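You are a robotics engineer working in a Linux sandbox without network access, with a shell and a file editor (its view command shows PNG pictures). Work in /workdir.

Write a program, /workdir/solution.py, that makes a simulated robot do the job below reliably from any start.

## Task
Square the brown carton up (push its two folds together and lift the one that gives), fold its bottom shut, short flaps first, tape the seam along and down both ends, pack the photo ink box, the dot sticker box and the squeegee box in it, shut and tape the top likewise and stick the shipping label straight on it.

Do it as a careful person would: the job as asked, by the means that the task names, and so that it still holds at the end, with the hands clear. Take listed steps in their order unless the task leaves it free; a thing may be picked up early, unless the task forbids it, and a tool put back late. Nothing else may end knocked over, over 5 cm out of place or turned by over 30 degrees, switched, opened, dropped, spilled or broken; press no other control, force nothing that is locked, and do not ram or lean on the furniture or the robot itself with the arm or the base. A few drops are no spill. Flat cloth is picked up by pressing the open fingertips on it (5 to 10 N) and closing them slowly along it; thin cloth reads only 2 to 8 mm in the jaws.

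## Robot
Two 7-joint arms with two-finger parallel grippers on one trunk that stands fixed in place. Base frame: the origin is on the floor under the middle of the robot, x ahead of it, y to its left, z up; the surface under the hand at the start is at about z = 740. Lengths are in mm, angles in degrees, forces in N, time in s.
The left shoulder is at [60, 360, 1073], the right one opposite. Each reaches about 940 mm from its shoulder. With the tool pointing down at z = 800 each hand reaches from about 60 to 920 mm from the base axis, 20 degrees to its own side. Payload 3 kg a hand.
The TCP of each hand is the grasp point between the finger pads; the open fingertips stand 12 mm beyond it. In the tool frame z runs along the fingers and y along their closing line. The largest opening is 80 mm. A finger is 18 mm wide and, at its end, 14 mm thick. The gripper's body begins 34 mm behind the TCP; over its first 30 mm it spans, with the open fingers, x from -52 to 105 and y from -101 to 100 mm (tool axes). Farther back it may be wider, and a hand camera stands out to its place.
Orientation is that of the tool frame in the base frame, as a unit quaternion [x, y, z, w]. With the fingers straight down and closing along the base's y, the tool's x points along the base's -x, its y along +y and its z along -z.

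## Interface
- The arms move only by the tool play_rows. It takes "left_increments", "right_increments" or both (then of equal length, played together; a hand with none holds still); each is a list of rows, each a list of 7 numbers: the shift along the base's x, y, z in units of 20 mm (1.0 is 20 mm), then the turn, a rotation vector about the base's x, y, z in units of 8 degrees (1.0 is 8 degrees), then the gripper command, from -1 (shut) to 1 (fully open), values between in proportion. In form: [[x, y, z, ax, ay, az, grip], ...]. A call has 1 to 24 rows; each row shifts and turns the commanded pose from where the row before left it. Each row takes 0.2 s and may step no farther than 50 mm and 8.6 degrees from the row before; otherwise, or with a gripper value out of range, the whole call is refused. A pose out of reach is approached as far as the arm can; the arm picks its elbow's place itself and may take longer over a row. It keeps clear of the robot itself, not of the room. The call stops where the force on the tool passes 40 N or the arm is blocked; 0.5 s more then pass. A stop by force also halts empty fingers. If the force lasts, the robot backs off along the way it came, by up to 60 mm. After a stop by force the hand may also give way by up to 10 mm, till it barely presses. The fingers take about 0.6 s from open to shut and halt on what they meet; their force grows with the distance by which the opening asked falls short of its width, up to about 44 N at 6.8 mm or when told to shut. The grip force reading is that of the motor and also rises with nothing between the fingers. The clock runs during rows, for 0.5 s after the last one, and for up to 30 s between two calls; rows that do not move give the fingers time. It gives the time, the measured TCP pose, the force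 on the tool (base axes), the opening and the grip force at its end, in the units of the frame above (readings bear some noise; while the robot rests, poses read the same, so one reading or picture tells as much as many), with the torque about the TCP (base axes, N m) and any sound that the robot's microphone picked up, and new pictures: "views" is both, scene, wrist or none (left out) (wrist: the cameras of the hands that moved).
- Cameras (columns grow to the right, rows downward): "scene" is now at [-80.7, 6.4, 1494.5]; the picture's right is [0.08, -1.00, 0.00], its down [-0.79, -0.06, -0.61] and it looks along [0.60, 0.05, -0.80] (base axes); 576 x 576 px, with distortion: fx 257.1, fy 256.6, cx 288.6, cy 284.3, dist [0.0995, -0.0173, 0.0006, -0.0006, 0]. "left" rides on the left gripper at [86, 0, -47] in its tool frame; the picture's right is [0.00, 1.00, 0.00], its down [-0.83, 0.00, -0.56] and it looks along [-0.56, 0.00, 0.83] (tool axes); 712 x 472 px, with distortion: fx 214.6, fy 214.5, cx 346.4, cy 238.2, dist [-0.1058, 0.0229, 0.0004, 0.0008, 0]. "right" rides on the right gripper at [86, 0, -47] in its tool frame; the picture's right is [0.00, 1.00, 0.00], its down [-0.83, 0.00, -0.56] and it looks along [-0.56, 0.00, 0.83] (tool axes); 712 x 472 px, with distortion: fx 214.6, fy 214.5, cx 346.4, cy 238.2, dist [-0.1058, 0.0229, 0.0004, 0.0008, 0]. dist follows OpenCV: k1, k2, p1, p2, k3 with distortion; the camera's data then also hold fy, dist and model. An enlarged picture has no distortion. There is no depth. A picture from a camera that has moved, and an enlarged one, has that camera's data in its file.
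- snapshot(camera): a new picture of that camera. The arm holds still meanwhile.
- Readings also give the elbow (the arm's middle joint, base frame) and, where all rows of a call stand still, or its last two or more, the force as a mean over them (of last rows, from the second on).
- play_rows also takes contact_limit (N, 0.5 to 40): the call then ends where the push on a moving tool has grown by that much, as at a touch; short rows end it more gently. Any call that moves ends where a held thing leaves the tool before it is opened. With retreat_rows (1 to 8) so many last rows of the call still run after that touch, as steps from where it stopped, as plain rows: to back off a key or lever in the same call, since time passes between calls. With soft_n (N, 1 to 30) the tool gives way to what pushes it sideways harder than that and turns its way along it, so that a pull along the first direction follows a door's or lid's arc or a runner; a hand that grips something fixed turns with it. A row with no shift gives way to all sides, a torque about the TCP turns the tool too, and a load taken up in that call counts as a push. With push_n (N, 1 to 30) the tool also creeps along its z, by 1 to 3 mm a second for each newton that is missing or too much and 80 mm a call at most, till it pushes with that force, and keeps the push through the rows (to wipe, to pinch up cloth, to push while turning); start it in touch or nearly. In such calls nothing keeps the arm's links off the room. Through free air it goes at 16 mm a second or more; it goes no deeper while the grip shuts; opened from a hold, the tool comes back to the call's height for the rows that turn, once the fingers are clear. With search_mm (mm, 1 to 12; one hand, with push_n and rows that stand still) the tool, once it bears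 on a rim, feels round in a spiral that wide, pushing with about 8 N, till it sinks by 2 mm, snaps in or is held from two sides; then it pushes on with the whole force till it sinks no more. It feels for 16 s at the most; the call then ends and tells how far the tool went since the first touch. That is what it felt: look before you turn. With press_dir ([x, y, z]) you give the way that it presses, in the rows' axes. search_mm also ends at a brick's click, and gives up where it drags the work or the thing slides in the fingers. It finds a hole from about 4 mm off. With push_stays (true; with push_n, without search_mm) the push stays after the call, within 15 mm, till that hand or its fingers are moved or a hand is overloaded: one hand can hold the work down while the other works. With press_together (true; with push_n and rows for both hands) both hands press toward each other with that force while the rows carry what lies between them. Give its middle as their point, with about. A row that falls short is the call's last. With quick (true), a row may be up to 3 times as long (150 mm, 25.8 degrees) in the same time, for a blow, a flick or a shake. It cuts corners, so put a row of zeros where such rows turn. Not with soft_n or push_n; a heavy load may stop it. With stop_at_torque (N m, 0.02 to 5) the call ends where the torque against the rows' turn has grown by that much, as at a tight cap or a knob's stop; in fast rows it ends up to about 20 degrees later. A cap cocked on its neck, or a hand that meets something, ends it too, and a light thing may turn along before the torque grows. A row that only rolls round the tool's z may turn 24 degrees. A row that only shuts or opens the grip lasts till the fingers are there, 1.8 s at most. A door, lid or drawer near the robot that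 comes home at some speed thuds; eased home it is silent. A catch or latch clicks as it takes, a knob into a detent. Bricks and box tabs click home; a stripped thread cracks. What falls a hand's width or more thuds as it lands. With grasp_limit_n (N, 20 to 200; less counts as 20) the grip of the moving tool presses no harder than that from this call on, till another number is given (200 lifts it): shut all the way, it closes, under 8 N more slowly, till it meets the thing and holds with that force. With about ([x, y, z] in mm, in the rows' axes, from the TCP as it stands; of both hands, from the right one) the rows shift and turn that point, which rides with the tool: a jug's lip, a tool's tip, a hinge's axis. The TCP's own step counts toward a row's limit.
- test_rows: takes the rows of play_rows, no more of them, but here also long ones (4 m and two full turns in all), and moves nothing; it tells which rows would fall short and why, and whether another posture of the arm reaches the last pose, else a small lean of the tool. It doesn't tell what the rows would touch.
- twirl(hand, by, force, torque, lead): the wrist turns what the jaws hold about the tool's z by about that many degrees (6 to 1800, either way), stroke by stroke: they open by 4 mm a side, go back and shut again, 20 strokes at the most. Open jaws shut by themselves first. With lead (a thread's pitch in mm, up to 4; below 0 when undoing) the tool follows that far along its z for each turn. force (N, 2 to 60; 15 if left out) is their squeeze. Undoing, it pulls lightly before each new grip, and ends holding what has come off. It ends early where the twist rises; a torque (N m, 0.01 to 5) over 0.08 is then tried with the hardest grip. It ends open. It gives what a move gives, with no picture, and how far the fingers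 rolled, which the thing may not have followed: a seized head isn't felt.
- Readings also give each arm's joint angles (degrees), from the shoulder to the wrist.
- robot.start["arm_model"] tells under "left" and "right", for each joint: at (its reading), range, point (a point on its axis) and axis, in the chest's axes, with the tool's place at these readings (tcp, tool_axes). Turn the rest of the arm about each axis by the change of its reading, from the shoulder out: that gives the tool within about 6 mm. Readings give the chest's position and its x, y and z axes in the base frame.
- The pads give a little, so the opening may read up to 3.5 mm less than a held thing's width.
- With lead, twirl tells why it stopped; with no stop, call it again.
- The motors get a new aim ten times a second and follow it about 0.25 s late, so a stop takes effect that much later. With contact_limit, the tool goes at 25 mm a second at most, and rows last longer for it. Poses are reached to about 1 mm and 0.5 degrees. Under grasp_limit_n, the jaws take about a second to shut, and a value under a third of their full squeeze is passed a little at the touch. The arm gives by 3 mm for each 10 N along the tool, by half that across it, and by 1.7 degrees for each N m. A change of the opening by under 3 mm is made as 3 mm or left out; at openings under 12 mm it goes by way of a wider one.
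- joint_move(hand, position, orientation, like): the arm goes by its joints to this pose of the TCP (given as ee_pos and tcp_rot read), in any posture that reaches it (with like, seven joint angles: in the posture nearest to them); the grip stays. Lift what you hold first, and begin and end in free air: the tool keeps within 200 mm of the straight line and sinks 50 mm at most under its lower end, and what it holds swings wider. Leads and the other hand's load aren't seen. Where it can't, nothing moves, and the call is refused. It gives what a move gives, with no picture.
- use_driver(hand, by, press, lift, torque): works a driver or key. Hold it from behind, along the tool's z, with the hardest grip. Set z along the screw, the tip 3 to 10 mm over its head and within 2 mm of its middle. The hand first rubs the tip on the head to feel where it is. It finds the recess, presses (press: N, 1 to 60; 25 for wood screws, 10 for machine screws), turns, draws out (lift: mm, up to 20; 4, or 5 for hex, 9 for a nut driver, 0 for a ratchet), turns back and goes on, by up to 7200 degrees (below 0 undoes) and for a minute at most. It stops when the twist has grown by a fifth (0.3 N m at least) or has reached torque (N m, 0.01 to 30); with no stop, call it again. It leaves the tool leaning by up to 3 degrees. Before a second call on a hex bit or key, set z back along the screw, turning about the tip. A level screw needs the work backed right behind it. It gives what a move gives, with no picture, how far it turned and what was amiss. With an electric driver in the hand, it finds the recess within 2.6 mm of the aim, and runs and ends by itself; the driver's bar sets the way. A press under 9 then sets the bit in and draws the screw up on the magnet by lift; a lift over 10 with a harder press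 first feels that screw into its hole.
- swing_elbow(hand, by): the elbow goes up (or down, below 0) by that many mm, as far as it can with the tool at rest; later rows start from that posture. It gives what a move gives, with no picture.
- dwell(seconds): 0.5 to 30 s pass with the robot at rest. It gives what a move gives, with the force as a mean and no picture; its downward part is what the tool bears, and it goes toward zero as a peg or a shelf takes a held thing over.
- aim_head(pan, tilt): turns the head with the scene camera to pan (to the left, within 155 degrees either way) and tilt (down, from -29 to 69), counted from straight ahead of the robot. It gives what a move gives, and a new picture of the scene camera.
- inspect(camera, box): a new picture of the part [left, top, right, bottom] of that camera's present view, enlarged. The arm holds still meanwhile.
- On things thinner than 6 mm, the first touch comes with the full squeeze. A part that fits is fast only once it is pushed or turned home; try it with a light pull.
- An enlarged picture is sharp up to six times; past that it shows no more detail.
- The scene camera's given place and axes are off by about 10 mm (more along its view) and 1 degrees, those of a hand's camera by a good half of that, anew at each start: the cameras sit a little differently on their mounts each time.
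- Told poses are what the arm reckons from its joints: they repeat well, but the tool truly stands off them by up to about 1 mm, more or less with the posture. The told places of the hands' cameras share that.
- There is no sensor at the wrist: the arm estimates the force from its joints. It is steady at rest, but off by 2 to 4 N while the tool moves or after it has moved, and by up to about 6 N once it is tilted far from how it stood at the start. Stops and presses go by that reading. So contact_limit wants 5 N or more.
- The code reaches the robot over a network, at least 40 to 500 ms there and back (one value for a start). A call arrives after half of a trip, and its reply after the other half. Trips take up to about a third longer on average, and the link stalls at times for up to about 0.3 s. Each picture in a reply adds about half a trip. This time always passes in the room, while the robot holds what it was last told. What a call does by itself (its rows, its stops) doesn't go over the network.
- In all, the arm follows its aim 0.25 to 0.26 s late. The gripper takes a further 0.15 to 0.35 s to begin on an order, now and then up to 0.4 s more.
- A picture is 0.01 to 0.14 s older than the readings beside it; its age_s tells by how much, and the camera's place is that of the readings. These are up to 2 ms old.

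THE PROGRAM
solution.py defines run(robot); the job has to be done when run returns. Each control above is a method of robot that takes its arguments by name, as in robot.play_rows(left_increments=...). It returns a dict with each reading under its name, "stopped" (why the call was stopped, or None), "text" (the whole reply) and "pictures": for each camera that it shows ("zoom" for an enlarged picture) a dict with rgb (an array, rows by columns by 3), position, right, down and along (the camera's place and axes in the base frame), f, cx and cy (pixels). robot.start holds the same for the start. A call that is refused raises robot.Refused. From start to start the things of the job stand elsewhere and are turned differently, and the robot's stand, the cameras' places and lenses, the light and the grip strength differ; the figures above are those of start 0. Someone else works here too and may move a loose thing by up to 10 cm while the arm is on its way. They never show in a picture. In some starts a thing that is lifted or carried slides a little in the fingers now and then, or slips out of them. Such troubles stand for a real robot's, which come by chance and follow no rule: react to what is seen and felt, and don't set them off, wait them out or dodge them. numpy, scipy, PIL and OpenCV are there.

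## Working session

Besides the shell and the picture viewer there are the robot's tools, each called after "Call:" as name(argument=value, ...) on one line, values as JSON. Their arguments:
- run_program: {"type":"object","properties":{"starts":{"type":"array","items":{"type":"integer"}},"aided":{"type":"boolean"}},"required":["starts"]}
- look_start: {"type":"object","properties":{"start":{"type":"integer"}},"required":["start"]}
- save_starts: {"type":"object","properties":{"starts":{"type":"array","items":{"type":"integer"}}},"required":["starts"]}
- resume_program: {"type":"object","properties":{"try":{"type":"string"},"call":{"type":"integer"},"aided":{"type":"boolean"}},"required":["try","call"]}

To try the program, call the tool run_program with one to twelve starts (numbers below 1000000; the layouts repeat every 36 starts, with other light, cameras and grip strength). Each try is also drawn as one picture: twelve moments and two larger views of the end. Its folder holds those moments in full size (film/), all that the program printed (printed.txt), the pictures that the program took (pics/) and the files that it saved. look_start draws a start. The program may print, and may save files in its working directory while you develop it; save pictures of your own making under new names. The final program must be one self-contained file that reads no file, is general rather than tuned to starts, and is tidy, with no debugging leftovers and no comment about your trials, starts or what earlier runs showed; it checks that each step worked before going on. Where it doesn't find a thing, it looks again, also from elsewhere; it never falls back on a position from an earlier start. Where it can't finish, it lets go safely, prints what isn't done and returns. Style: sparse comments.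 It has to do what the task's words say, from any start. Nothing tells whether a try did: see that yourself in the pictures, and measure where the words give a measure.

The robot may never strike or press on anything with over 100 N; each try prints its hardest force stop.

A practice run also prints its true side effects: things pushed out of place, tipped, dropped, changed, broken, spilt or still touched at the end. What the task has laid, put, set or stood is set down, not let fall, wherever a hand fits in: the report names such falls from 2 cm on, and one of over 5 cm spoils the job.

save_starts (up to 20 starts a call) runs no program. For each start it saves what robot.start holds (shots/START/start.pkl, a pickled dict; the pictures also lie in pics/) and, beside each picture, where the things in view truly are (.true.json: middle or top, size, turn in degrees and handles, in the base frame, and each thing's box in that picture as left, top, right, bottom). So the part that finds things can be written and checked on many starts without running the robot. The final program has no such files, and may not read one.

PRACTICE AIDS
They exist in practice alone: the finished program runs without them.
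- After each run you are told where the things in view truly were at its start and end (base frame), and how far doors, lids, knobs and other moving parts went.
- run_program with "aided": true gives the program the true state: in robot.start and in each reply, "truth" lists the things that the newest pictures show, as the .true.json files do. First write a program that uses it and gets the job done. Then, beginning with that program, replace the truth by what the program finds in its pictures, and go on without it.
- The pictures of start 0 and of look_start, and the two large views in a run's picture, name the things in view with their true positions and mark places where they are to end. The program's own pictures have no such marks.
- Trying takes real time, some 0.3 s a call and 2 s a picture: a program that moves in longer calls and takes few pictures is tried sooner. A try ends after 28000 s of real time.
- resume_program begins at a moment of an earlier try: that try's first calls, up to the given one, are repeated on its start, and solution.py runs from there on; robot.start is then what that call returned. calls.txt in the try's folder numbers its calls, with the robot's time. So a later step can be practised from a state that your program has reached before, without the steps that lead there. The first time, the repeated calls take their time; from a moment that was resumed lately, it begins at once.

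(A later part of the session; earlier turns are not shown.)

Call:
resume_program(try="039_start1", call=98, aided=true)

```text
start 1: the program ran to its end; ended at 220 s after 23 calls; force stops 0; side effects: order label is still touched; picture: runs/057_start1/film.png
truly, at the start (base frame, mm): brown carton middle [562.0, -244.0, 742.0], turned -45.0 degrees; photo ink box middle [346.0, -192.0, 761.0], turned -134.0 degrees; brown carton inside top [531.0, -275.0, 818.0], turned -45.0 degrees; dot sticker box middle [436.0, -50.0, 759.0], turned -100.0 degrees; squeegee box middle [716.0, -85.0, 752.0], turned 94.0 degrees; shipping label middle [548.0, 11.0, 815.0], turned -45.0 degrees; label feeder middle [566.0, 29.0, 777.0], turned -45.0 degrees; brown carton back bottom flap middle [605.0, -413.0, 751.0], turned to 0.0 degrees (shut 90.0, open 0.0); brown carton front bottom flap middle [499.0, -307.0, 742.0], turned to 0.0 degrees (shut 90.0, open 0.0); brown carton left bottom flap middle [481.0, -283.0, 748.0], turned to 0.0 degrees (shut 90.0, open 0.0); brown carton left top flap middle [601.0, -163.0, 748.0], turned to 0.0 degrees (shut 90.0, open 0.0); brown carton back wall middle [668.0, -350.0, 751.0], turned to 178.0 degrees (shut 90.0, open 0.0); brown carton front top flap middle [625.0, -181.0, 742.0], turned to 0.0 degrees (shut 90.0, open 0.0); light switch rocker middle [872.0, 165.0, 1193.0], turned to 7.0 degrees (shut -7.0, open 7.0); brown carton left wall middle [541.0, -223.0, 748.0], turned to 2.0 degrees (shut 90.0, open 0.0); carton leaflet middle [915.0, -40.0, 873.0], turned -45.0 degrees
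truly, at the end (base frame, mm): brown carton middle [491.0, -319.0, 866.0], turned -54.0 degrees; photo ink box middle [346.0, -192.0, 761.0], turned -134.0 degrees; brown carton inside top [553.0, -274.0, 911.0], turned -54.0 degrees; dot sticker box middle [441.0, -40.0, 759.0], turned -95.0 degrees; squeegee box middle [716.0, -85.0, 752.0], turned 94.0 degrees; shipping label middle [507.0, -30.0, 944.0], turned -45.0 degrees; brown carton left wall middle [491.0, -189.0, 866.0], turned to 88.1 degrees (shut 90.0, open 0.0); brown carton left top flap middle [491.0, -189.0, 782.0], turned to -0.9 degrees (shut 90.0, open 0.0); brown carton right bottom flap middle [596.0, -330.0, 913.0], turned to 89.9 degrees (shut 90.0, open 0.0); brown carton back bottom flap middle [587.0, -254.0, 917.0], turned to 90.2 degrees (shut 90.0, open 0.0); label feeder middle [566.0, 29.0, 777.0], turned -45.0 degrees; brown carton front bottom flap middle [522.0, -297.0, 917.0], turned to 90.2 degrees (shut 90.0, open 0.0); brown carton back wall middle [617.0, -232.0, 866.0], turned to 91.9 degrees (shut 90.0, open 0.0); brown carton right wall middle [618.0, -361.0, 866.0], turned to 88.1 degrees (shut 90.0, open 0.0); brown carton back top flap middle [617.0, -232.0, 778.0], turned to 1.3 degrees (shut 90.0, open 0.0); brown carton front top flap middle [491.0, -319.0, 778.0], turned to -0.1 degrees (shut 90.0, open 0.0)
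truly, parts that move: brown carton back bottom flap turns from 90 (shut) to 0 (open) degrees: 0 at the start, 0 to 90.2 on the way, 90.2 at the end; brown carton front bottom flap turns from 90 (shut) to 0 (open) degrees: 0 at the start, 0 to 90.2 on the way, 90.2 at the end; brown carton left bottom flap turns from 90 (shut) to 0 (open) degrees: 0 at the start, 0 to 89.9 on the way, 89.9 at the end; brown carton left top flap turns from 90 (shut) to 0 (open) degrees: 0 at the start, -0.9 to 0 on the way, -0.9 at the end; brown carton back wall turns from 90 (shut) to 0 (open) degrees: 178 at the start, 91.9 to 178 on the way, 91.9 at the end; brown carton front top flap turns from 90 (shut) to 0 (open) degrees: 0 at the start, -0.1 to 0 on the way, -0.1 at the end; light switch rocker turns from -7 (shut) to 7 (open) degrees: 7 at the start, 7 to 7 on the way, 7 at the end; brown carton left wall turns from 90 (shut) to 0 (open) degrees: 2 at the start, 2 to 88.1 on the way, 88.1 at the end
[(np.float64(30.0), 1), (np.float64(30.0), -1)]
  ready left direct 30 False
in {'name': 'shipping label', 'centre': [548.0, 11.0, 815.0], 'size': [76.0, 114.0, 0.0], 'yaw': -45.0, 'tilt': 0, 'foot_top_z': [814.0, 816.0]} [-2. -0. -0.] 40.1
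 [491.0, -319.0, 866.0] -54.0 90 kbf90 ktf1 kw92 fbf90 lbf90 ltf-1 lw88 rbf90 rw88
shut {'name': 'shipping label', 'centre': [549.0, 11.0, 821.0], 'size': [76.0, 114.0, 0.0], 'yaw': -45.0, 'tilt': 0, 'foot_top_z': [815.0, 828.0]} [-6.  1. 14.] 5.8
 [491.0, -319.0, 866.0] -54.0 90 kbf90 ktf1 kw92 fbf90 lbf90 ltf-1 lw88 rbf90 rw88
(13, 8) {'name': 'shipping label', 'centre': [550.0, 13.0, 826.0], 'size': [76.0, 114.0, 0.0], 'yaw': -45.0, 'tilt': 0, 'foot_top_z': [815.0, 836.0]} [ 4.  8. 10.] 1.7
(5, 20) {'name': 'shipping label', 'centre': [541.0, 4.0, 829.0], 'size': [76.0, 114.0, 0.0], 'yaw': -45.0, 'tilt': 4, 'foot_top_z': [815.0, 842.0]} [-0.  3. -2.] 0.3
(-5, 40) {'name': 'shipping label', 'centre': [533.0, -4.0, 839.0], 'size': [76.0, 114.0, 0.0], 'yaw': -45.0, 'tilt': 24, 'foot_top_z': [815.0, 863.0]} [-2.  3. -1.] 0.3
(-25, 70) {'name': 'shipping label', 'centre': [513.0, -24.0, 854.0], 'size': [76.0, 114.0, 0.0], 'yaw': -45.0, 'tilt': 44, 'foot_top_z': [815.0, 892.0]} [-1.  2. -1.] 0.3
(-40, 120) {'name': 'shipping label', 'centre': [499.0, -38.0, 899.0], 'size': [76.0, 114.0, 0.0], 'yaw': -45.0, 'tilt': 51, 'foot_top_z': [857.0, 942.0]} [-0.  2. -1.] 0.3
 [491.0, -319.0, 866.0] -54.0 90 kbf90 ktf1 kw92 fbf90 lbf90 ltf-1 lw88 rbf90 rw88
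flat {'name': 'shipping label', 'centre': [507.0, -30.0, 944.0], 'size': [76.0, 114.0, 0.0], 'yaw': -45.0, 'tilt': 27, 'foot_top_z': [922.0, 966.0]} [-1.  1. -2.] 0.3
 [491.0, -319.0, 866.0] -54.0 90 kbf90 ktf1 kw92 fbf90 lbf90 ltf-1 lw88 rbf90 rw88
== test call 121 real 69
```

```bash
cd /workdir; ls; ls st dev; wc -l st/* dev/*
```

```text
__pycache__
dev
old
p.py
p_old.py
pics
runs
shots
solution.py
st
start0
tab.py
dev:
bik.py
cam.py
col.py
corners.json
fake.py
kin.py
lg.py
lib0.py
mk.sh
mont.py
off.py
plan.py
tc.json
z.sh

st:
10_erect.py
20_long.py
30_gun.py
40_tape.py
50_flip.py
60_pack.py
70_top.py
80_test.py
99_run.py
  104 st/10_erect.py
   22 st/20_long.py
   24 st/30_gun.py
   42 st/40_tape.py
   23 st/50_flip.py
   41 st/60_pack.py
   62 st/70_top.py
   21 st/80_test.py
    2 st/99_run.py
  112 dev/bik.py
   77 dev/cam.py
   27 dev/col.py
    0 dev/corners.json
   35 dev/fake.py
   37 dev/kin.py
    7 dev/lg.py
   70 dev/lib0.py
    1 dev/mk.sh
   14 dev/mont.py
   58 dev/off.py
   79 dev/plan.py
    0 dev/tc.json
    1 dev/z.sh
  859 total
```

```bash
cd /workdir; for f in dev/lib0.py dev/kin.py dev/cam.py dev/plan.py dev/col.py dev/fake.py dev/off.py dev/mk.sh; do echo "#### $f"; cat $f; done
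```

```text
#### dev/lib0.py
import numpy as np, cv2, json, math, time
T00=time.time()
from scipy.spatial.transform import Rotation as Rot
A=lambda *v: np.array(v,float)
def unit(v):
    v=np.asarray(v,float); return v/np.linalg.norm(v)
def Rz(a): return Rot.from_euler('z',a,degrees=True).as_matrix()
def Rax(ax,a): return Rot.from_rotvec(unit(ax)*np.radians(a)).as_matrix()
def frame(z,x):
    z=unit(z); x=unit(np.asarray(x,float)-z*np.dot(x,z)); return np.column_stack([x,np.cross(z,x),z])
DOWN=frame([0,0,-1],[-1,0,0])
def ease(n):
    w=np.minimum(1,np.minimum((np.arange(n)+1)/2.0,(n-np.arange(n)-0.5)/2.5)); return np.cumsum(w)/w.sum()
class Bot:
    def __init__(s,robot):
        s.r=robot; s.last=robot.start
        if 'left_ee_pos' not in s.last: s.last=robot.dwell(seconds=0.5)
        s.grip={h:s.last[h+'_grip_width'] for h in ('left','right')}
        s.cmd={h:(s.pos(h),s.rot(h)) for h in ('left','right')}
        s.n=0; s.quiet=False; s.strict=True
        st=robot.start if 'arm_model' in robot.start else __import__('pickle').load(open('/workdir/shots/0/start.pkl','rb'))
        s.arm={h:Arm(st['arm_model'][h],np.array(st['chest position'])) for h in s.cmd}
    def pos(s,h): return np.array(s.last[h+'_ee_pos'])
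    def rot(s,h): return Rot.from_quat(s.last[h+'_tcp_rot']).as_matrix()
    def force(s,h): return np.array(s.last[h+'_wrist_force'])
    def play(s,W,**kw):
        rows={}
        for h,w in W.items():
            p0,R0=s.cmd[h]; rows[h]=[]
            for p,R,*g in w:
                if g and g[0] is not None: s.grip[h]=g[0]
                rows[h].append(list((p-p0)/20)+list(np.degrees(Rot.from_matrix(R@R0.T).as_rotvec())/8)+[float(np.clip(s.grip[h]/40-1,-1,1))]); p0,R0=p,R
            s.cmd[h]=(p0,R0)
        n=len(next(iter(rows.values())))
        for i in range(0,n,24):
            s.last=s.r.play_rows(**{h+'_increments':rows[h][i:i+24] for h in rows},**kw)
            for k in s.last:
                if 'out of reach' in k: print('  REACH',k[:5],s.last[k][:90]); raise RuntimeError('reach')
            if s.last['stopped']: break
        for h in W:
            if s.last['stopped'] or 'push_n' in kw or 'soft_n' in kw: s.cmd[h]=(s.pos(h),s.rot(h))
        if not s.quiet or s.last['stopped']: s.show(W)
        if s.last['stopped'] and s.strict and 'contact_limit' not in kw: raise RuntimeError('stop')
        return s.last
    def q(s,h): return np.array(s.last[h+'_joint angles'])
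    def route(s,h,p,R):
        p0,R0=s.cmd[h]; p=p0 if p is None else np.asarray(p,float); R=R0 if R is None else R
        ax=np.cross(R0[:,2],R[:,2]); sw=ax/(np.linalg.norm(ax)+1e-12)*np.arctan2(np.linalg.norm(ax),R0[:,2]@R[:,2])
        M=(Rot.from_rotvec(sw).as_matrix()@R0).T@R; tw=np.degrees(np.arctan2(M[1,0],M[0,0]))
        make=lambda tw:lambda k:(p0+(p-p0)*k,Rot.from_rotvec(sw*k).as_matrix()@R0@Rz(tw*k))
        if abs(tw)>70:
            def cost(t):
                n=int((abs(t)+np.degrees(np.linalg.norm(sw)))/25)+2
                Q,err=s.arm[h].track([make(t)(k) for k in np.arange(1,n+1)/n],s.q(h))
                return (err>8)*1000+abs(t)*0.1+max(0,30-s.arm[h].margin(Q[-1])[6])*3
            tw=min((tw,tw-360*np.sign(tw)),key=cost)
        return make(tw),np.linalg.norm(p-p0),np.hypot(tw,np.degrees(np.linalg.norm(sw)))
    def go(s,left=None,right=None,step=45,turn=8.4,hold=0,**kw):
        T={}
        for h,t in (('left',left),('right',right)):
            if t is not None:
                p,R,g=(list(t)+[None,None])[:3]; T[h]=s.route(h,p,R)+(g,)
        need=max(max(t[1]/step,t[2]/turn) for t in T.values())
        n=1
        while np.diff(np.r_[0,ease(n)]).max()*need>1 or (n<3 and need*step>6): n+=1
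        return s.play({h:[t[0](k)+(t[3],) for k in np.r_[ease(n),np.ones(hold)]] for h,t in T.items()},**kw)
    def show(s,T=('left','right')):
        print('t%.1f'%s.last['t'],' | '.join('%s %s F%s w%.0f'%(h[0],s.last[h+'_ee_pos'],np.round(s.last[h+'_wrist_force']).astype(int),s.last[h+'_grip_width']) for h in T),(s.last['stopped'] or '')[:70])
    def zoom(s,cam,box): return s.r.inspect(camera=cam,box=box)['pictures']['zoom']
    def snap(s,cam): return s.r.snapshot(camera=cam)['pictures'][cam]
#### dev/kin.py
class Arm:
    def __init__(s,model,chest):
        s.q0=np.array(model['at']); s.lim=np.array(model['range'],float)
        s.P=np.array(model['point'])+chest; s.W=np.array([unit(a) for a in model['axis']])
        s.tcp=np.array(model['tcp'])+chest
        s.R=Rot.from_matrix(np.array(model['tool_axes']).T).as_matrix()
        s.K=[np.array([[0,-w[2],w[1]],[w[2],0,-w[0]],[-w[1],w[0],0]]) for w in s.W]
        s.K2=[k@k for k in s.K]
    def fk(s,q):
        R=np.eye(3); t=np.zeros(3); P=np.empty((7,3)); W=np.empty((7,3))
        a=np.radians(np.asarray(q)-s.q0); sn,cs=np.sin(a),1-np.cos(a)
        for i in range(7):
            P[i]=R@s.P[i]+t; W[i]=R@s.W[i]
            R=R+R@(sn[i]*s.K[i]+cs[i]*s.K2[i]); t=P[i]-R@s.P[i]
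        return R@s.tcp+t,R@s.R,P,W
    def ik(s,p,R,q,it=60,center=0.0):
        q=np.array(q,float); mid=s.lim.mean(1); half=(s.lim[:,1]-s.lim[:,0])/2
        for _ in range(it):
            p1,R1,P,W=s.fk(q)
            e=np.r_[(p-p1)/300,Rot.from_matrix(R@R1.T).as_rotvec()]
            J=np.vstack([np.cross(W,p1-P).T/300,W.T])
            x=(q-mid)/half
            w=1/(1+30*np.clip(abs(x)-0.8,0,1)*5)
            Ji=(J*w).T@np.linalg.inv((J*w)@J.T+2e-3*np.eye(6))
            n=-center*x**5
            dq=Ji@e+n-Ji@(J@n)
            dq*=min(1,0.35/(abs(dq).max()+1e-9))
            q=np.clip(q+np.degrees(dq),s.lim[:,0]+1,s.lim[:,1]-1)
            if abs(dq).max()<2e-4: break
        p1,R1,_,_=s.fk(q)
        return q,np.linalg.norm(p1-p)+300*Rot.from_matrix(R@R1.T).magnitude()
    def margin(s,q): return np.minimum(q-s.lim[:,0],s.lim[:,1]-q)
    def track(s,poses,q):
        Q=[]; worst=0
        for p,R in poses:
            q,e=s.ik(p,R,q,15,0.1); Q.append(q); worst=max(worst,e)
        return np.array(Q),worst
#### dev/cam.py
def rays(pic,uv):
    uv=np.asarray(uv,float).reshape(-1,2)
    K=np.array([[pic['f'],0,pic['cx']],[0,pic.get('fy',pic['f']),pic['cy']],[0,0,1]])
    n=cv2.undistortPointsIter(uv.reshape(-1,1,2),K,np.array(pic.get('dist',np.zeros(5)),float),None,None,(cv2.TERM_CRITERIA_COUNT,40,0)).reshape(-1,2)
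    return n[:,:1]*np.array(pic['right'])+n[:,1:]*np.array(pic['down'])+np.array(pic['along'])
def onplane(pic,uv,z):
    d=rays(pic,uv); o=np.array(pic['position'])
    return o+d*((z-o[2])/d[:,2])[:,None]
def project(pic,P):
    P=np.asarray(P,float); d=P-np.array(pic['position'])
    w=d@np.array(pic['along']); w=np.where(w>1,w,np.nan)
    x,y=d@np.array(pic['right'])/w,d@np.array(pic['down'])/w
    k1,k2,p1,p2,_=pic.get('dist',np.zeros(5)); r=x*x+y*y; g=1+k1*r+k2*r*r
    g=np.where(r<(6 if k1<0 else 3.2),g,np.nan) if k1 else g
    x,y=x*g+2*p1*x*y+p2*(r+2*x*x),y*g+p1*(r+2*y*y)+2*p2*x*y
    return np.stack([pic['f']*x+pic['cx'],pic.get('fy',pic['f'])*y+pic['cy']],-1)
def zoomat(b,cam,P,half):
    pic=b.snap(cam); u,v=project(pic,P); h,w=pic['rgb'].shape[:2]
    hv=half*h/w
    u=np.clip(u,half,w-half); v=np.clip(v,hv,h-hv)
    return b.zoom(cam,[int(u-half),int(v-hv),int(u+half),int(v+hv)])
Z=A(0,0,1)
def things(r): 
    t=r['truth']; t=t['things'] if isinstance(t,dict) else t
    return {x['name']:x for x in t}
def state(b,tag='',P=None,half=70):
    if P is not None and hasattr(b,'scene'):
        u,v=project(b.scene,P)
        r=b.r.inspect(camera='scene',box=[int(u-half),int(v-half),int(u+half),int(v+half)])
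    else:
        r=b.r.snapshot(camera='scene'); b.scene=r['pictures']['scene']
        if P is not None: return state(b,tag,P,half)
    T=things(r)
    c=T.get('brown carton',{})
    print(tag,c.get('centre'),c.get('yaw'),c.get('tilt'),' '.join('%s%.0f'%(''.join(w[0] for w in n.split()[2:]).replace('b','k',1 if 'back' in n else 0),t['now']) for n,t in sorted(T.items()) if 'brown' in n and 'now' in t))
    return T
def hd(a): return A(np.cos(np.radians(a)),np.sin(np.radians(a)),0)
def lean(toward,t,camera_away=True):
    t=np.radians(t); z=toward*np.sin(t)-Z*np.cos(t)
    x=-toward*np.cos(t)-Z*np.sin(t)
    return frame(z,x if camera_away else -x)
U=A(1,-1,0)/2**.5; V=A(1,1,0)/2**.5
def tilt(d,t,up=True):
    t=np.radians(t); z=d*np.cos(t)-Z*np.sin(t); return frame(z,(d*np.sin(t)+Z*np.cos(t))*(1 if up else -1))
def jm(b,h,p,R,like=None):
    kw={} if like is None else {'like':[float(x) for x in like]}
    b.last=b.r.joint_move(hand=h,position=[float(x) for x in p],orientation=list(Rot.from_matrix(R).as_quat()),**kw)
    b.cmd[h]=(b.pos(h),b.rot(h)); b.show([h]); print('  q',np.round(b.last[h+'_joint angles']))
def J(b): print('  q',*[np.round(b.last[h+'_joint angles']).astype(int) for h in ('left','right')])
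class Count:
    def __init__(s,r,n): s.r=r; s.n=n; s.start=r.start; s.Refused=r.Refused
    def __getattr__(s,k):
        f=getattr(s.r,k)
        def g(**kw):
            x=f(**kw); s.n+=1
            open('log.jsonl','a').write(json.dumps([s.n,k,{a:v for a,v in kw.items()},{a:v for a,v in x.items() if a not in ('pictures','truth','text')},x.get('text','') if x.get('stopped') or 'sound' in x.get('text','') else ''],default=lambda o:np.asarray(o).tolist())+'\n')
            for key in x:
                if 'sound' in key or 'heard' in key: print('  SOUND',x[key])
            return x
        return g
def stages(robot,L,first=None,run=None,upto=None,n=None):
    import pickle
    S={'n':0}
    if first: S=pickle.load(open('/workdir/runs/%s/%s.pkl'%(run,first),'rb'))
    b=Bot(Count(robot,n or S['n']))
    if n: b.grip,b.scene=S['grip'],S['scene']
    elif first: b.cmd,b.grip,b.scene=S['cmd'],S['grip'],S['scene']
    else: b.scene={k:v for k,v in robot.start['pictures']['scene'].items() if k!='rgb'}
    names=[f.__name__ for f in L]
    for f in L[names.index(first)+1 if first else 0:]:
        try:
            if f(b,S) is False: break
        except RuntimeError as e:
            import traceback; print('ABORT',e,[x.line[:90] for x in traceback.extract_tb(e.__traceback__) if x.name==f.__name__]); J(b); state(b,'abort',S.get('W',S['C'])+Z*100); break
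        S.update(n=b.r.n,cmd=b.cmd,grip=b.grip,scene=b.scene); pickle.dump(S,open(f.__name__+'.pkl','wb'))
        print('==',f.__name__,'call',b.r.n,'real %.0f'%(time.time()-T00))
        if f.__name__==upto: break
#### dev/plan.py
def glide(a,b,round_=False):
    (p0,R0),(p,R)=a[:2],b[:2]
    ax=np.cross(R0[:,2],R[:,2]); sw=ax/(np.linalg.norm(ax)+1e-12)*np.arctan2(np.linalg.norm(ax),R0[:,2]@R[:,2])
    M=(Rot.from_rotvec(sw).as_matrix()@R0).T@R; tw=np.degrees(np.arctan2(M[1,0],M[0,0]))
    if round_: tw-=360*np.sign(tw)
    return (lambda k:(p0+(p-p0)*k,Rot.from_rotvec(sw*k).as_matrix()@R0@Rz(tw*k))),np.linalg.norm(p-p0),np.hypot(tw,np.degrees(np.linalg.norm(sw))),tw
def between(path,round_=False):
    out=[]
    for a,b in zip(path,path[1:]):
        f,dist,ang,_=glide(a,b,round_ and not out); n=int(max(dist/30,ang/7))+1
        out+=[f(k/n) for k in range(1,n+1)]
    return out or [path[0][:2]]
class Chain:
    def __init__(s,arm,side):
        s.a=arm; s.side=side; s.lo,s.hi=arm.lim.T
        s.seeds=s.lo+(s.hi-s.lo)*np.random.default_rng(0).uniform(0.1,0.9,(160,7))
    def fk(s,q):
        a=s.a; n=len(q); R=np.tile(np.eye(3),(n,1,1)); t=np.zeros((n,3)); P=np.empty((n,7,3)); W=np.empty((n,7,3))
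        an=np.radians(q-a.q0)[:,:,None,None]; si,co=np.sin(an),1-np.cos(an)
        for i in range(7):
            P[:,i]=R@a.P[i]+t; W[:,i]=R@a.W[i]
            R=R+R@(si[:,i]*a.K[i]+co[:,i]*a.K2[i]); t=P[:,i]-R@a.P[i]
        return R@a.tcp+t,R@a.R,P,W
    def solve(s,p,R,q,steps,clip=False):
        for k in range(steps+1):
            f=p1,R1,P,W=s.fk(q)
            e=np.hstack([(p-p1)/1000,Rot.from_matrix(R@R1.transpose(0,2,1)).as_rotvec()])
            if k==steps: return q,np.linalg.norm(e*[1000,1000,1000,300,300,300],axis=1),f
            Jt=np.concatenate([np.cross(W,p1[:,None]-P)/1000,W],2)
            dq=(Jt@np.linalg.solve(Jt.transpose(0,2,1)@Jt+1e-5*np.eye(6),e[...,None]))[...,0]
            q=q+np.degrees(dq*np.minimum(1,0.4/(abs(dq).max(1,keepdims=True)+1e-9)))
            if clip: q=np.clip(q,s.lo+3,s.hi-3)
    def balls(s,f):
        p,R,P,W=f; W=W*np.where(np.arange(7)%2,1,-s.side)[:,None]
        C=[(P[:,2]-k*W[:,2],60) for k in (220,150,80)]+[(P[:,3]+k*W[:,3],60) for k in (-60,0,60)]
        C+=[(P[:,4]-k*W[:,4],60) for k in (300,220)]+[(P[:,4]-k*W[:,4]-75*W[:,5],35) for k in (150,80)]
        C+=[(P[:,5]+k*W[:,5],60) for k in (-70,10)]+[(P[:,6]-k*W[:,6],46) for k in (160,95,30)]
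        C+=[(p+R@A(0,y,-70),30) for y in (-75,-25,25,75)]+[(p+R@A(92,0,-62),20)]
        return np.stack([c for c,_ in C],1),A(*[r for _,r in C])
    def follow(s,path,q,other=None):
        score=np.full(len(q),30.0)
        for p,R in path:
            q,err,f=s.solve(p,R,q,2); B,r=s.balls(f)
            score=np.min([score,np.minimum(q-s.lo,s.hi-q).min(1),np.where(err>5,-50,99),(f[2][:,3,2]-950)/5,
                          (np.linalg.norm(f[2][:,3,:2]-A(-110,0),axis=1)-170)/3],0)
            if other is not None:
                score=np.minimum(score,((np.linalg.norm(B[:,:,None]-other[0],axis=3)-r[:,None]-other[1]).min((1,2))-25)/1.5)
        return q,score
    def postures(s,p,R,q):
        Q,err,_=s.solve(p,R,np.vstack([q,s.seeds]),35,True); keep=[]
        for x in Q[err<2]:
            if all(abs(x-y).max()>6 for y in keep): keep.append(x)
        return np.array(keep).reshape(-1,7)
OTHER={'left':'right','right':'left'}
def chain(b,h):
    if not hasattr(b,'chain'): b.chain={k:Chain(b.arm[k],1 if k=='left' else -1) for k in b.arm}
    return b.chain[h]
def ways(b,h,path,other=None):
    path=[b.cmd[h]]+list(path)
    return max((chain(b,h).follow(between(path,r),b.q(h)[None],other)[1][0]-r*2,r) for r in ((False,True) if abs(glide(*path[:2])[3])>60 else (False,)))
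def route(b,h,p,R):
    p0,R0=b.cmd[h]; goal=(p0 if p is None else np.asarray(p,float),R0 if R is None else R)
    r=b.__dict__.pop('round_',None)
    if r is None: r=abs(glide(b.cmd[h],goal)[3])>60 and ways(b,h,[goal])[1]
    return glide(b.cmd[h],goal,r)[:3]
Bot.route=route
def ready(b,h,path,avoid=True,good=14):
    ch=chain(b,h); q=b.q(h); p,R=path[0][:2]; other=None
    if avoid:
        o=chain(b,OTHER[h]); B,r=o.balls(o.fk(b.q(OTHER[h])[None])); other=B[0],r
    direct,round_=ways(b,h,path,other); print('  ready',h,'direct %.0f'%direct,round_)
    if direct<good:
        Q=ch.postures(p,R,q); score=ch.follow(between(path),Q,other)[1]
        for j in np.argsort(np.linalg.norm(Q-q,axis=1)/30-np.minimum(score,26))[:3]:
            if score[j]<direct+3: break
            print('   jm %.0f of %.0f'%(score[j],score.max()),Q[j].round())
            try: jm(b,h,p,R,Q[j]); round_=False; break
            except b.r.Refused as e: print('   refused',e)
    b.round_=round_; b.go(**{h:path[0]})
#### dev/col.py
def boxpts(lo,hi,d=6):
    g=[np.linspace(a,b,max(2,int((b-a)/d)+1)) for a,b in zip(lo,hi)]
    P=np.stack(np.meshgrid(*g),-1).reshape(-1,3)
    return P[((abs(P-lo)<1e-6)|(abs(P-hi)<1e-6)).any(1)]
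def handpts(g):
    F=boxpts((-9,0,-37),(9,1,12),3); F[:,1]=g/2+F[:,1]*np.interp(F[:,2],[-37,12],[25,14])
    cyl=np.array([[44*np.cos(a),44*np.sin(a),z] for a in np.linspace(0,6.28,40) for z in range(-220,-109,6)])
    return dict(finger=np.vstack([F,F*[1,-1,1]]),body=np.vstack([boxpts((-21,-101,-100),(21,100,-35)),boxpts((-31,-45,-110),(31,45,-70))]),block=boxpts((-52,-15,-85),(-30,15,-48),4),
                cam=np.vstack([boxpts((75,-14,-85),(105,14,-50),4),boxpts((21,-6,-80),(75,6,-62),4)]),link7=cyl)
def plates(W,yaw,S=(0,0),L=(0,0),H=101.5):
    # S: left,right short flaps; L: far,near long flaps; angle <0 is outward
    t=-hd(yaw); c=np.cross(t,Z); out={}
    for n,d,e,half,wid,h,a,ln in (('L',t,c,106.75,72,H,S[0],77),('R',-t,c,106.75,72,H,S[1],77),('far',c,t,76.75,105,H+3.5,L[0],76),('near',-c,t,76.75,105,H+3.5,L[1],76)):
        out[n+'wall']=(W+d*half+Z*(h+3.5)/2,np.column_stack([d,e,Z]),A(1.75,wid+3,(h-3.5)/2))
        u=Z*cs(a)-d*sn(a); out[n+'flap']=(W+d*half+Z*h+u*ln/2,np.column_stack([np.cross(e,u),e,u]),A(1.75,wid,ln/2))
    out['floor']=(W+Z*3.5,np.column_stack([t,c,Z]),A(105,75,3.5))
    return out
def sdf(P,b):
    q=abs((P-b[0])@b[1])-b[2]; return np.linalg.norm(np.maximum(q,0),axis=1)+np.minimum(q.max(1),0)
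_H={}
def clear(pose,boxes,n=3,skip=(),extra=None):
    g=round(pose[2]); H=dict(_H.setdefault(g,None) or _H.__setitem__(g,handpts(g)) or _H[g]); r=[]
    if extra is not None: H['item']=extra
    for k,P in H.items():
        P=pose[0]+P@pose[1].T
        r+=[(int(round(sdf(P,b).min())),k,m) for m,b in boxes.items() if (k,m) not in skip]
    return sorted(r)[:n]
#### dev/fake.py
exec(open('/workdir/dev/bik.py').read())
exec(open('/workdir/dev/plan.py').read())
class Fake:
    Refused=Exception
    def __init__(s,q,g=None):
        s.q={h:np.array(q[h],float) for h in ARM}; s.g=dict(g or {'left':80,'right':80}); s.t=0
        s.cmd={h:ARM[h].fk(s.q[h])[:2] for h in ARM}; s.reset(); s.start=dict(s.read(),arm_model=S0['arm_model']); s.start['chest position']=S0['chest position']
    def reset(s): s.mg={h:(99,0) for h in ARM}; s.gp=(999,); s.err=0; s.low=2000
    def read(s):
        o={'t':s.t,'stopped':None,'text':''}
        for h in ARM:
            p,R=s.cmd[h]; o.update({h+'_ee_pos':list(p.round(1)),h+'_tcp_rot':list(Rot.from_matrix(R).as_quat()),h+'_wrist_force':[0,0,0],h+'_grip_width':s.g[h],h+'_joint angles':list(s.q[h])})
        return o
    def note(s):
        for h in ARM:
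            m=ARM[h].margin(s.q[h]); s.mg[h]=min(s.mg[h],(int(m.min()),int(m.argmin())+1))
        s.gp=min(s.gp,gap(s.q['left'],s.q['right'],s.g['left'],s.g['right'])+(round(s.t,1),))
    def play_rows(s,**kw):
        rows={h:np.array(kw[h+'_increments']) for h in ARM if h+'_increments' in kw}; n=len(next(iter(rows.values())))
        for i in range(n):
            for h in rows:
                r=rows[h][i]; assert np.linalg.norm(r[:3])<=2.5 and (np.linalg.norm(r[3:6])<=8.6/8 or np.linalg.norm(np.cross(r[3:6],s.cmd[h][1][:,2]))<0.02),'step %s'%r
                p,R=s.cmd[h]; s.cmd[h]=p+r[:3]*20,Rot.from_rotvec(np.radians(r[3:6]*8)).as_matrix()@R; s.g[h]=(r[6]+1)*40
                q,e,_=step(ARM[h],s.cmd[h][0][None],s.cmd[h][1][None],s.q[h][None],2); s.q[h]=q[0]; s.err=max(s.err,e[0])
            s.t+=0.2
            if i%2 or i==n-1: s.note()
        s.t+=0.8; return s.read()
    def joint_move(s,hand,position,orientation,like):
        s.q[hand]=np.array(like); s.cmd[hand]=A(*position),Rot.from_quat(orientation).as_matrix(); s.t+=3; return s.read()
    def dwell(s,seconds): s.t+=seconds; return s.read()
    def rep(s,tag):
        print('%-10s t%3.0f err%3.0f L%s R%s gap%s'%(tag,s.t,s.err,s.mg['left'],s.mg['right'],s.gp),s.q['left'].round().astype(int),s.q['right'].round().astype(int)); s.reset()
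def lastq(run,n=None):
    L=[l for l in map(json.loads,open(glob.glob('/workdir/runs/%s*/log.jsonl'%run)[0])) if 'left_joint angles' in l[3] and (n is None or l[0]<=n)]
    return {h:L[-1][3][h+'_joint angles'] for h in ARM}
#### dev/off.py
import pickle,glob,os
for f in ['lib0.py','kin.py','cam.py']: exec(open('/workdir/dev/'+f).read())
np.set_printoptions(precision=1,suppress=True,linewidth=180)
def start(s): return pickle.load(open(f'/workdir/shots/{s}/start.pkl','rb'))
def truth(s):
    T={}
    for c in ['scene','left','right']:
        for t in json.load(open(f'/workdir/shots/{s}/pics/000_{c}.true.json'))['things']: T[t['name']]=t
    return T
def load(f):
    f=f[:-4] if f.endswith('.png') else f
    p=json.load(open(f+'.json')); p['rgb']=cv2.imread(f+'.png')[:,:,::-1].copy()
    for k in ('position','right','down','along'): p[k]=np.array(p[k])
    return p
def ortho(pic,o,ex,ey,w,h,res=1.0):
    X,Y=np.meshgrid(np.arange(0,w,res),np.arange(0,h,res))
    uv=np.nan_to_num(project(pic,np.asarray(o,float)+X[...,None]*np.asarray(ex)+Y[...,None]*np.asarray(ey)),nan=-9).astype(np.float32)
    return cv2.remap(pic['rgb'],uv[...,0],uv[...,1],cv2.INTER_LINEAR)
def show(im): cv2.imwrite('/workdir/pics/m.png',im[:,:,::-1])
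S0=start(0)
ARM={h:Arm(S0['arm_model'][h],np.array(S0['chest position'])) for h in ('left','right')}
U=A(1,-1,0)/2**.5; V=A(1,1,0)/2**.5
CORNERS=[A(205,-23,740),A(205,-164,740),A(276,-94,740),A(276,48,740),A(240,83,740),A(240,-129,740)]
def seeds(h):
    sg=1 if h=='right' else -1
    out=[]
    for q1,q3 in [(0,0),(-40,50),(40,-50),(-70,80),(70,-80)]:
        for q5 in (-90,0,90):
            for q7 in (-160,-45,70): out.append([q1,20,q3,110,q5,60,q7])
    return out
def track(h,poses,q):
    a=ARM[h]; Q=[]; worst=0
    for i,(p,R) in enumerate(poses):
        if i:
            p0,R0=poses[i-1]; rv=Rot.from_matrix(R@R0.T).as_rotvec()
            n=int(max(np.linalg.norm(p-p0)/80,np.linalg.norm(rv)/0.35))+1
            for k in range(1,n):
                q,e=a.ik(p0+(p-p0)*k/n,Rot.from_rotvec(rv*k/n).as_matrix()@R0,q,12,0.15); worst=max(worst,e)
        q,e=a.ik(p,R,q,60 if i==0 else 25,0.15); Q.append(q); worst=max(worst,e)
        if worst>8: break
    return np.array(Q),worst
def best(h,poses,sd=None):
    res=[]; seen=[]
    for s in (sd or seeds(h)):
        q,e=ARM[h].ik(*poses[0],s,50,0.15)
        if e>3 or any(abs(q-x).max()<25 for x in seen): continue
        seen.append(q)
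        Q,w=track(h,poses,q)
        if w<8:
            el=min(ARM[h].fk(x)[2][3][2] for x in Q)
            res.append((min(min(ARM[h].margin(x).min() for x in Q),25)+min(el-1150,0)*0.1+el*0.005,min(ARM[h].margin(x).min() for x in Q),el,Q))
    return max(res,key=lambda r:r[0]) if res else None
def rep(tag,h,f,cs=CORNERS,v=0):
    o=[]
    for C in cs:
        r=best(h,f(C)); o.append('--' if r is None else '%d/%d'%(r[1],r[2]))
        if v and r is not None and C is cs[0]: print(r[3].round())
    print(tag,h,' '.join(o))
#### dev/mk.sh
cd /workdir; cat st/*.py > p.py; cat dev/lib0.py dev/kin.py dev/cam.py dev/plan.py dev/col.py p.py > solution.py; python3 -m py_compile solution.py && echo built
```

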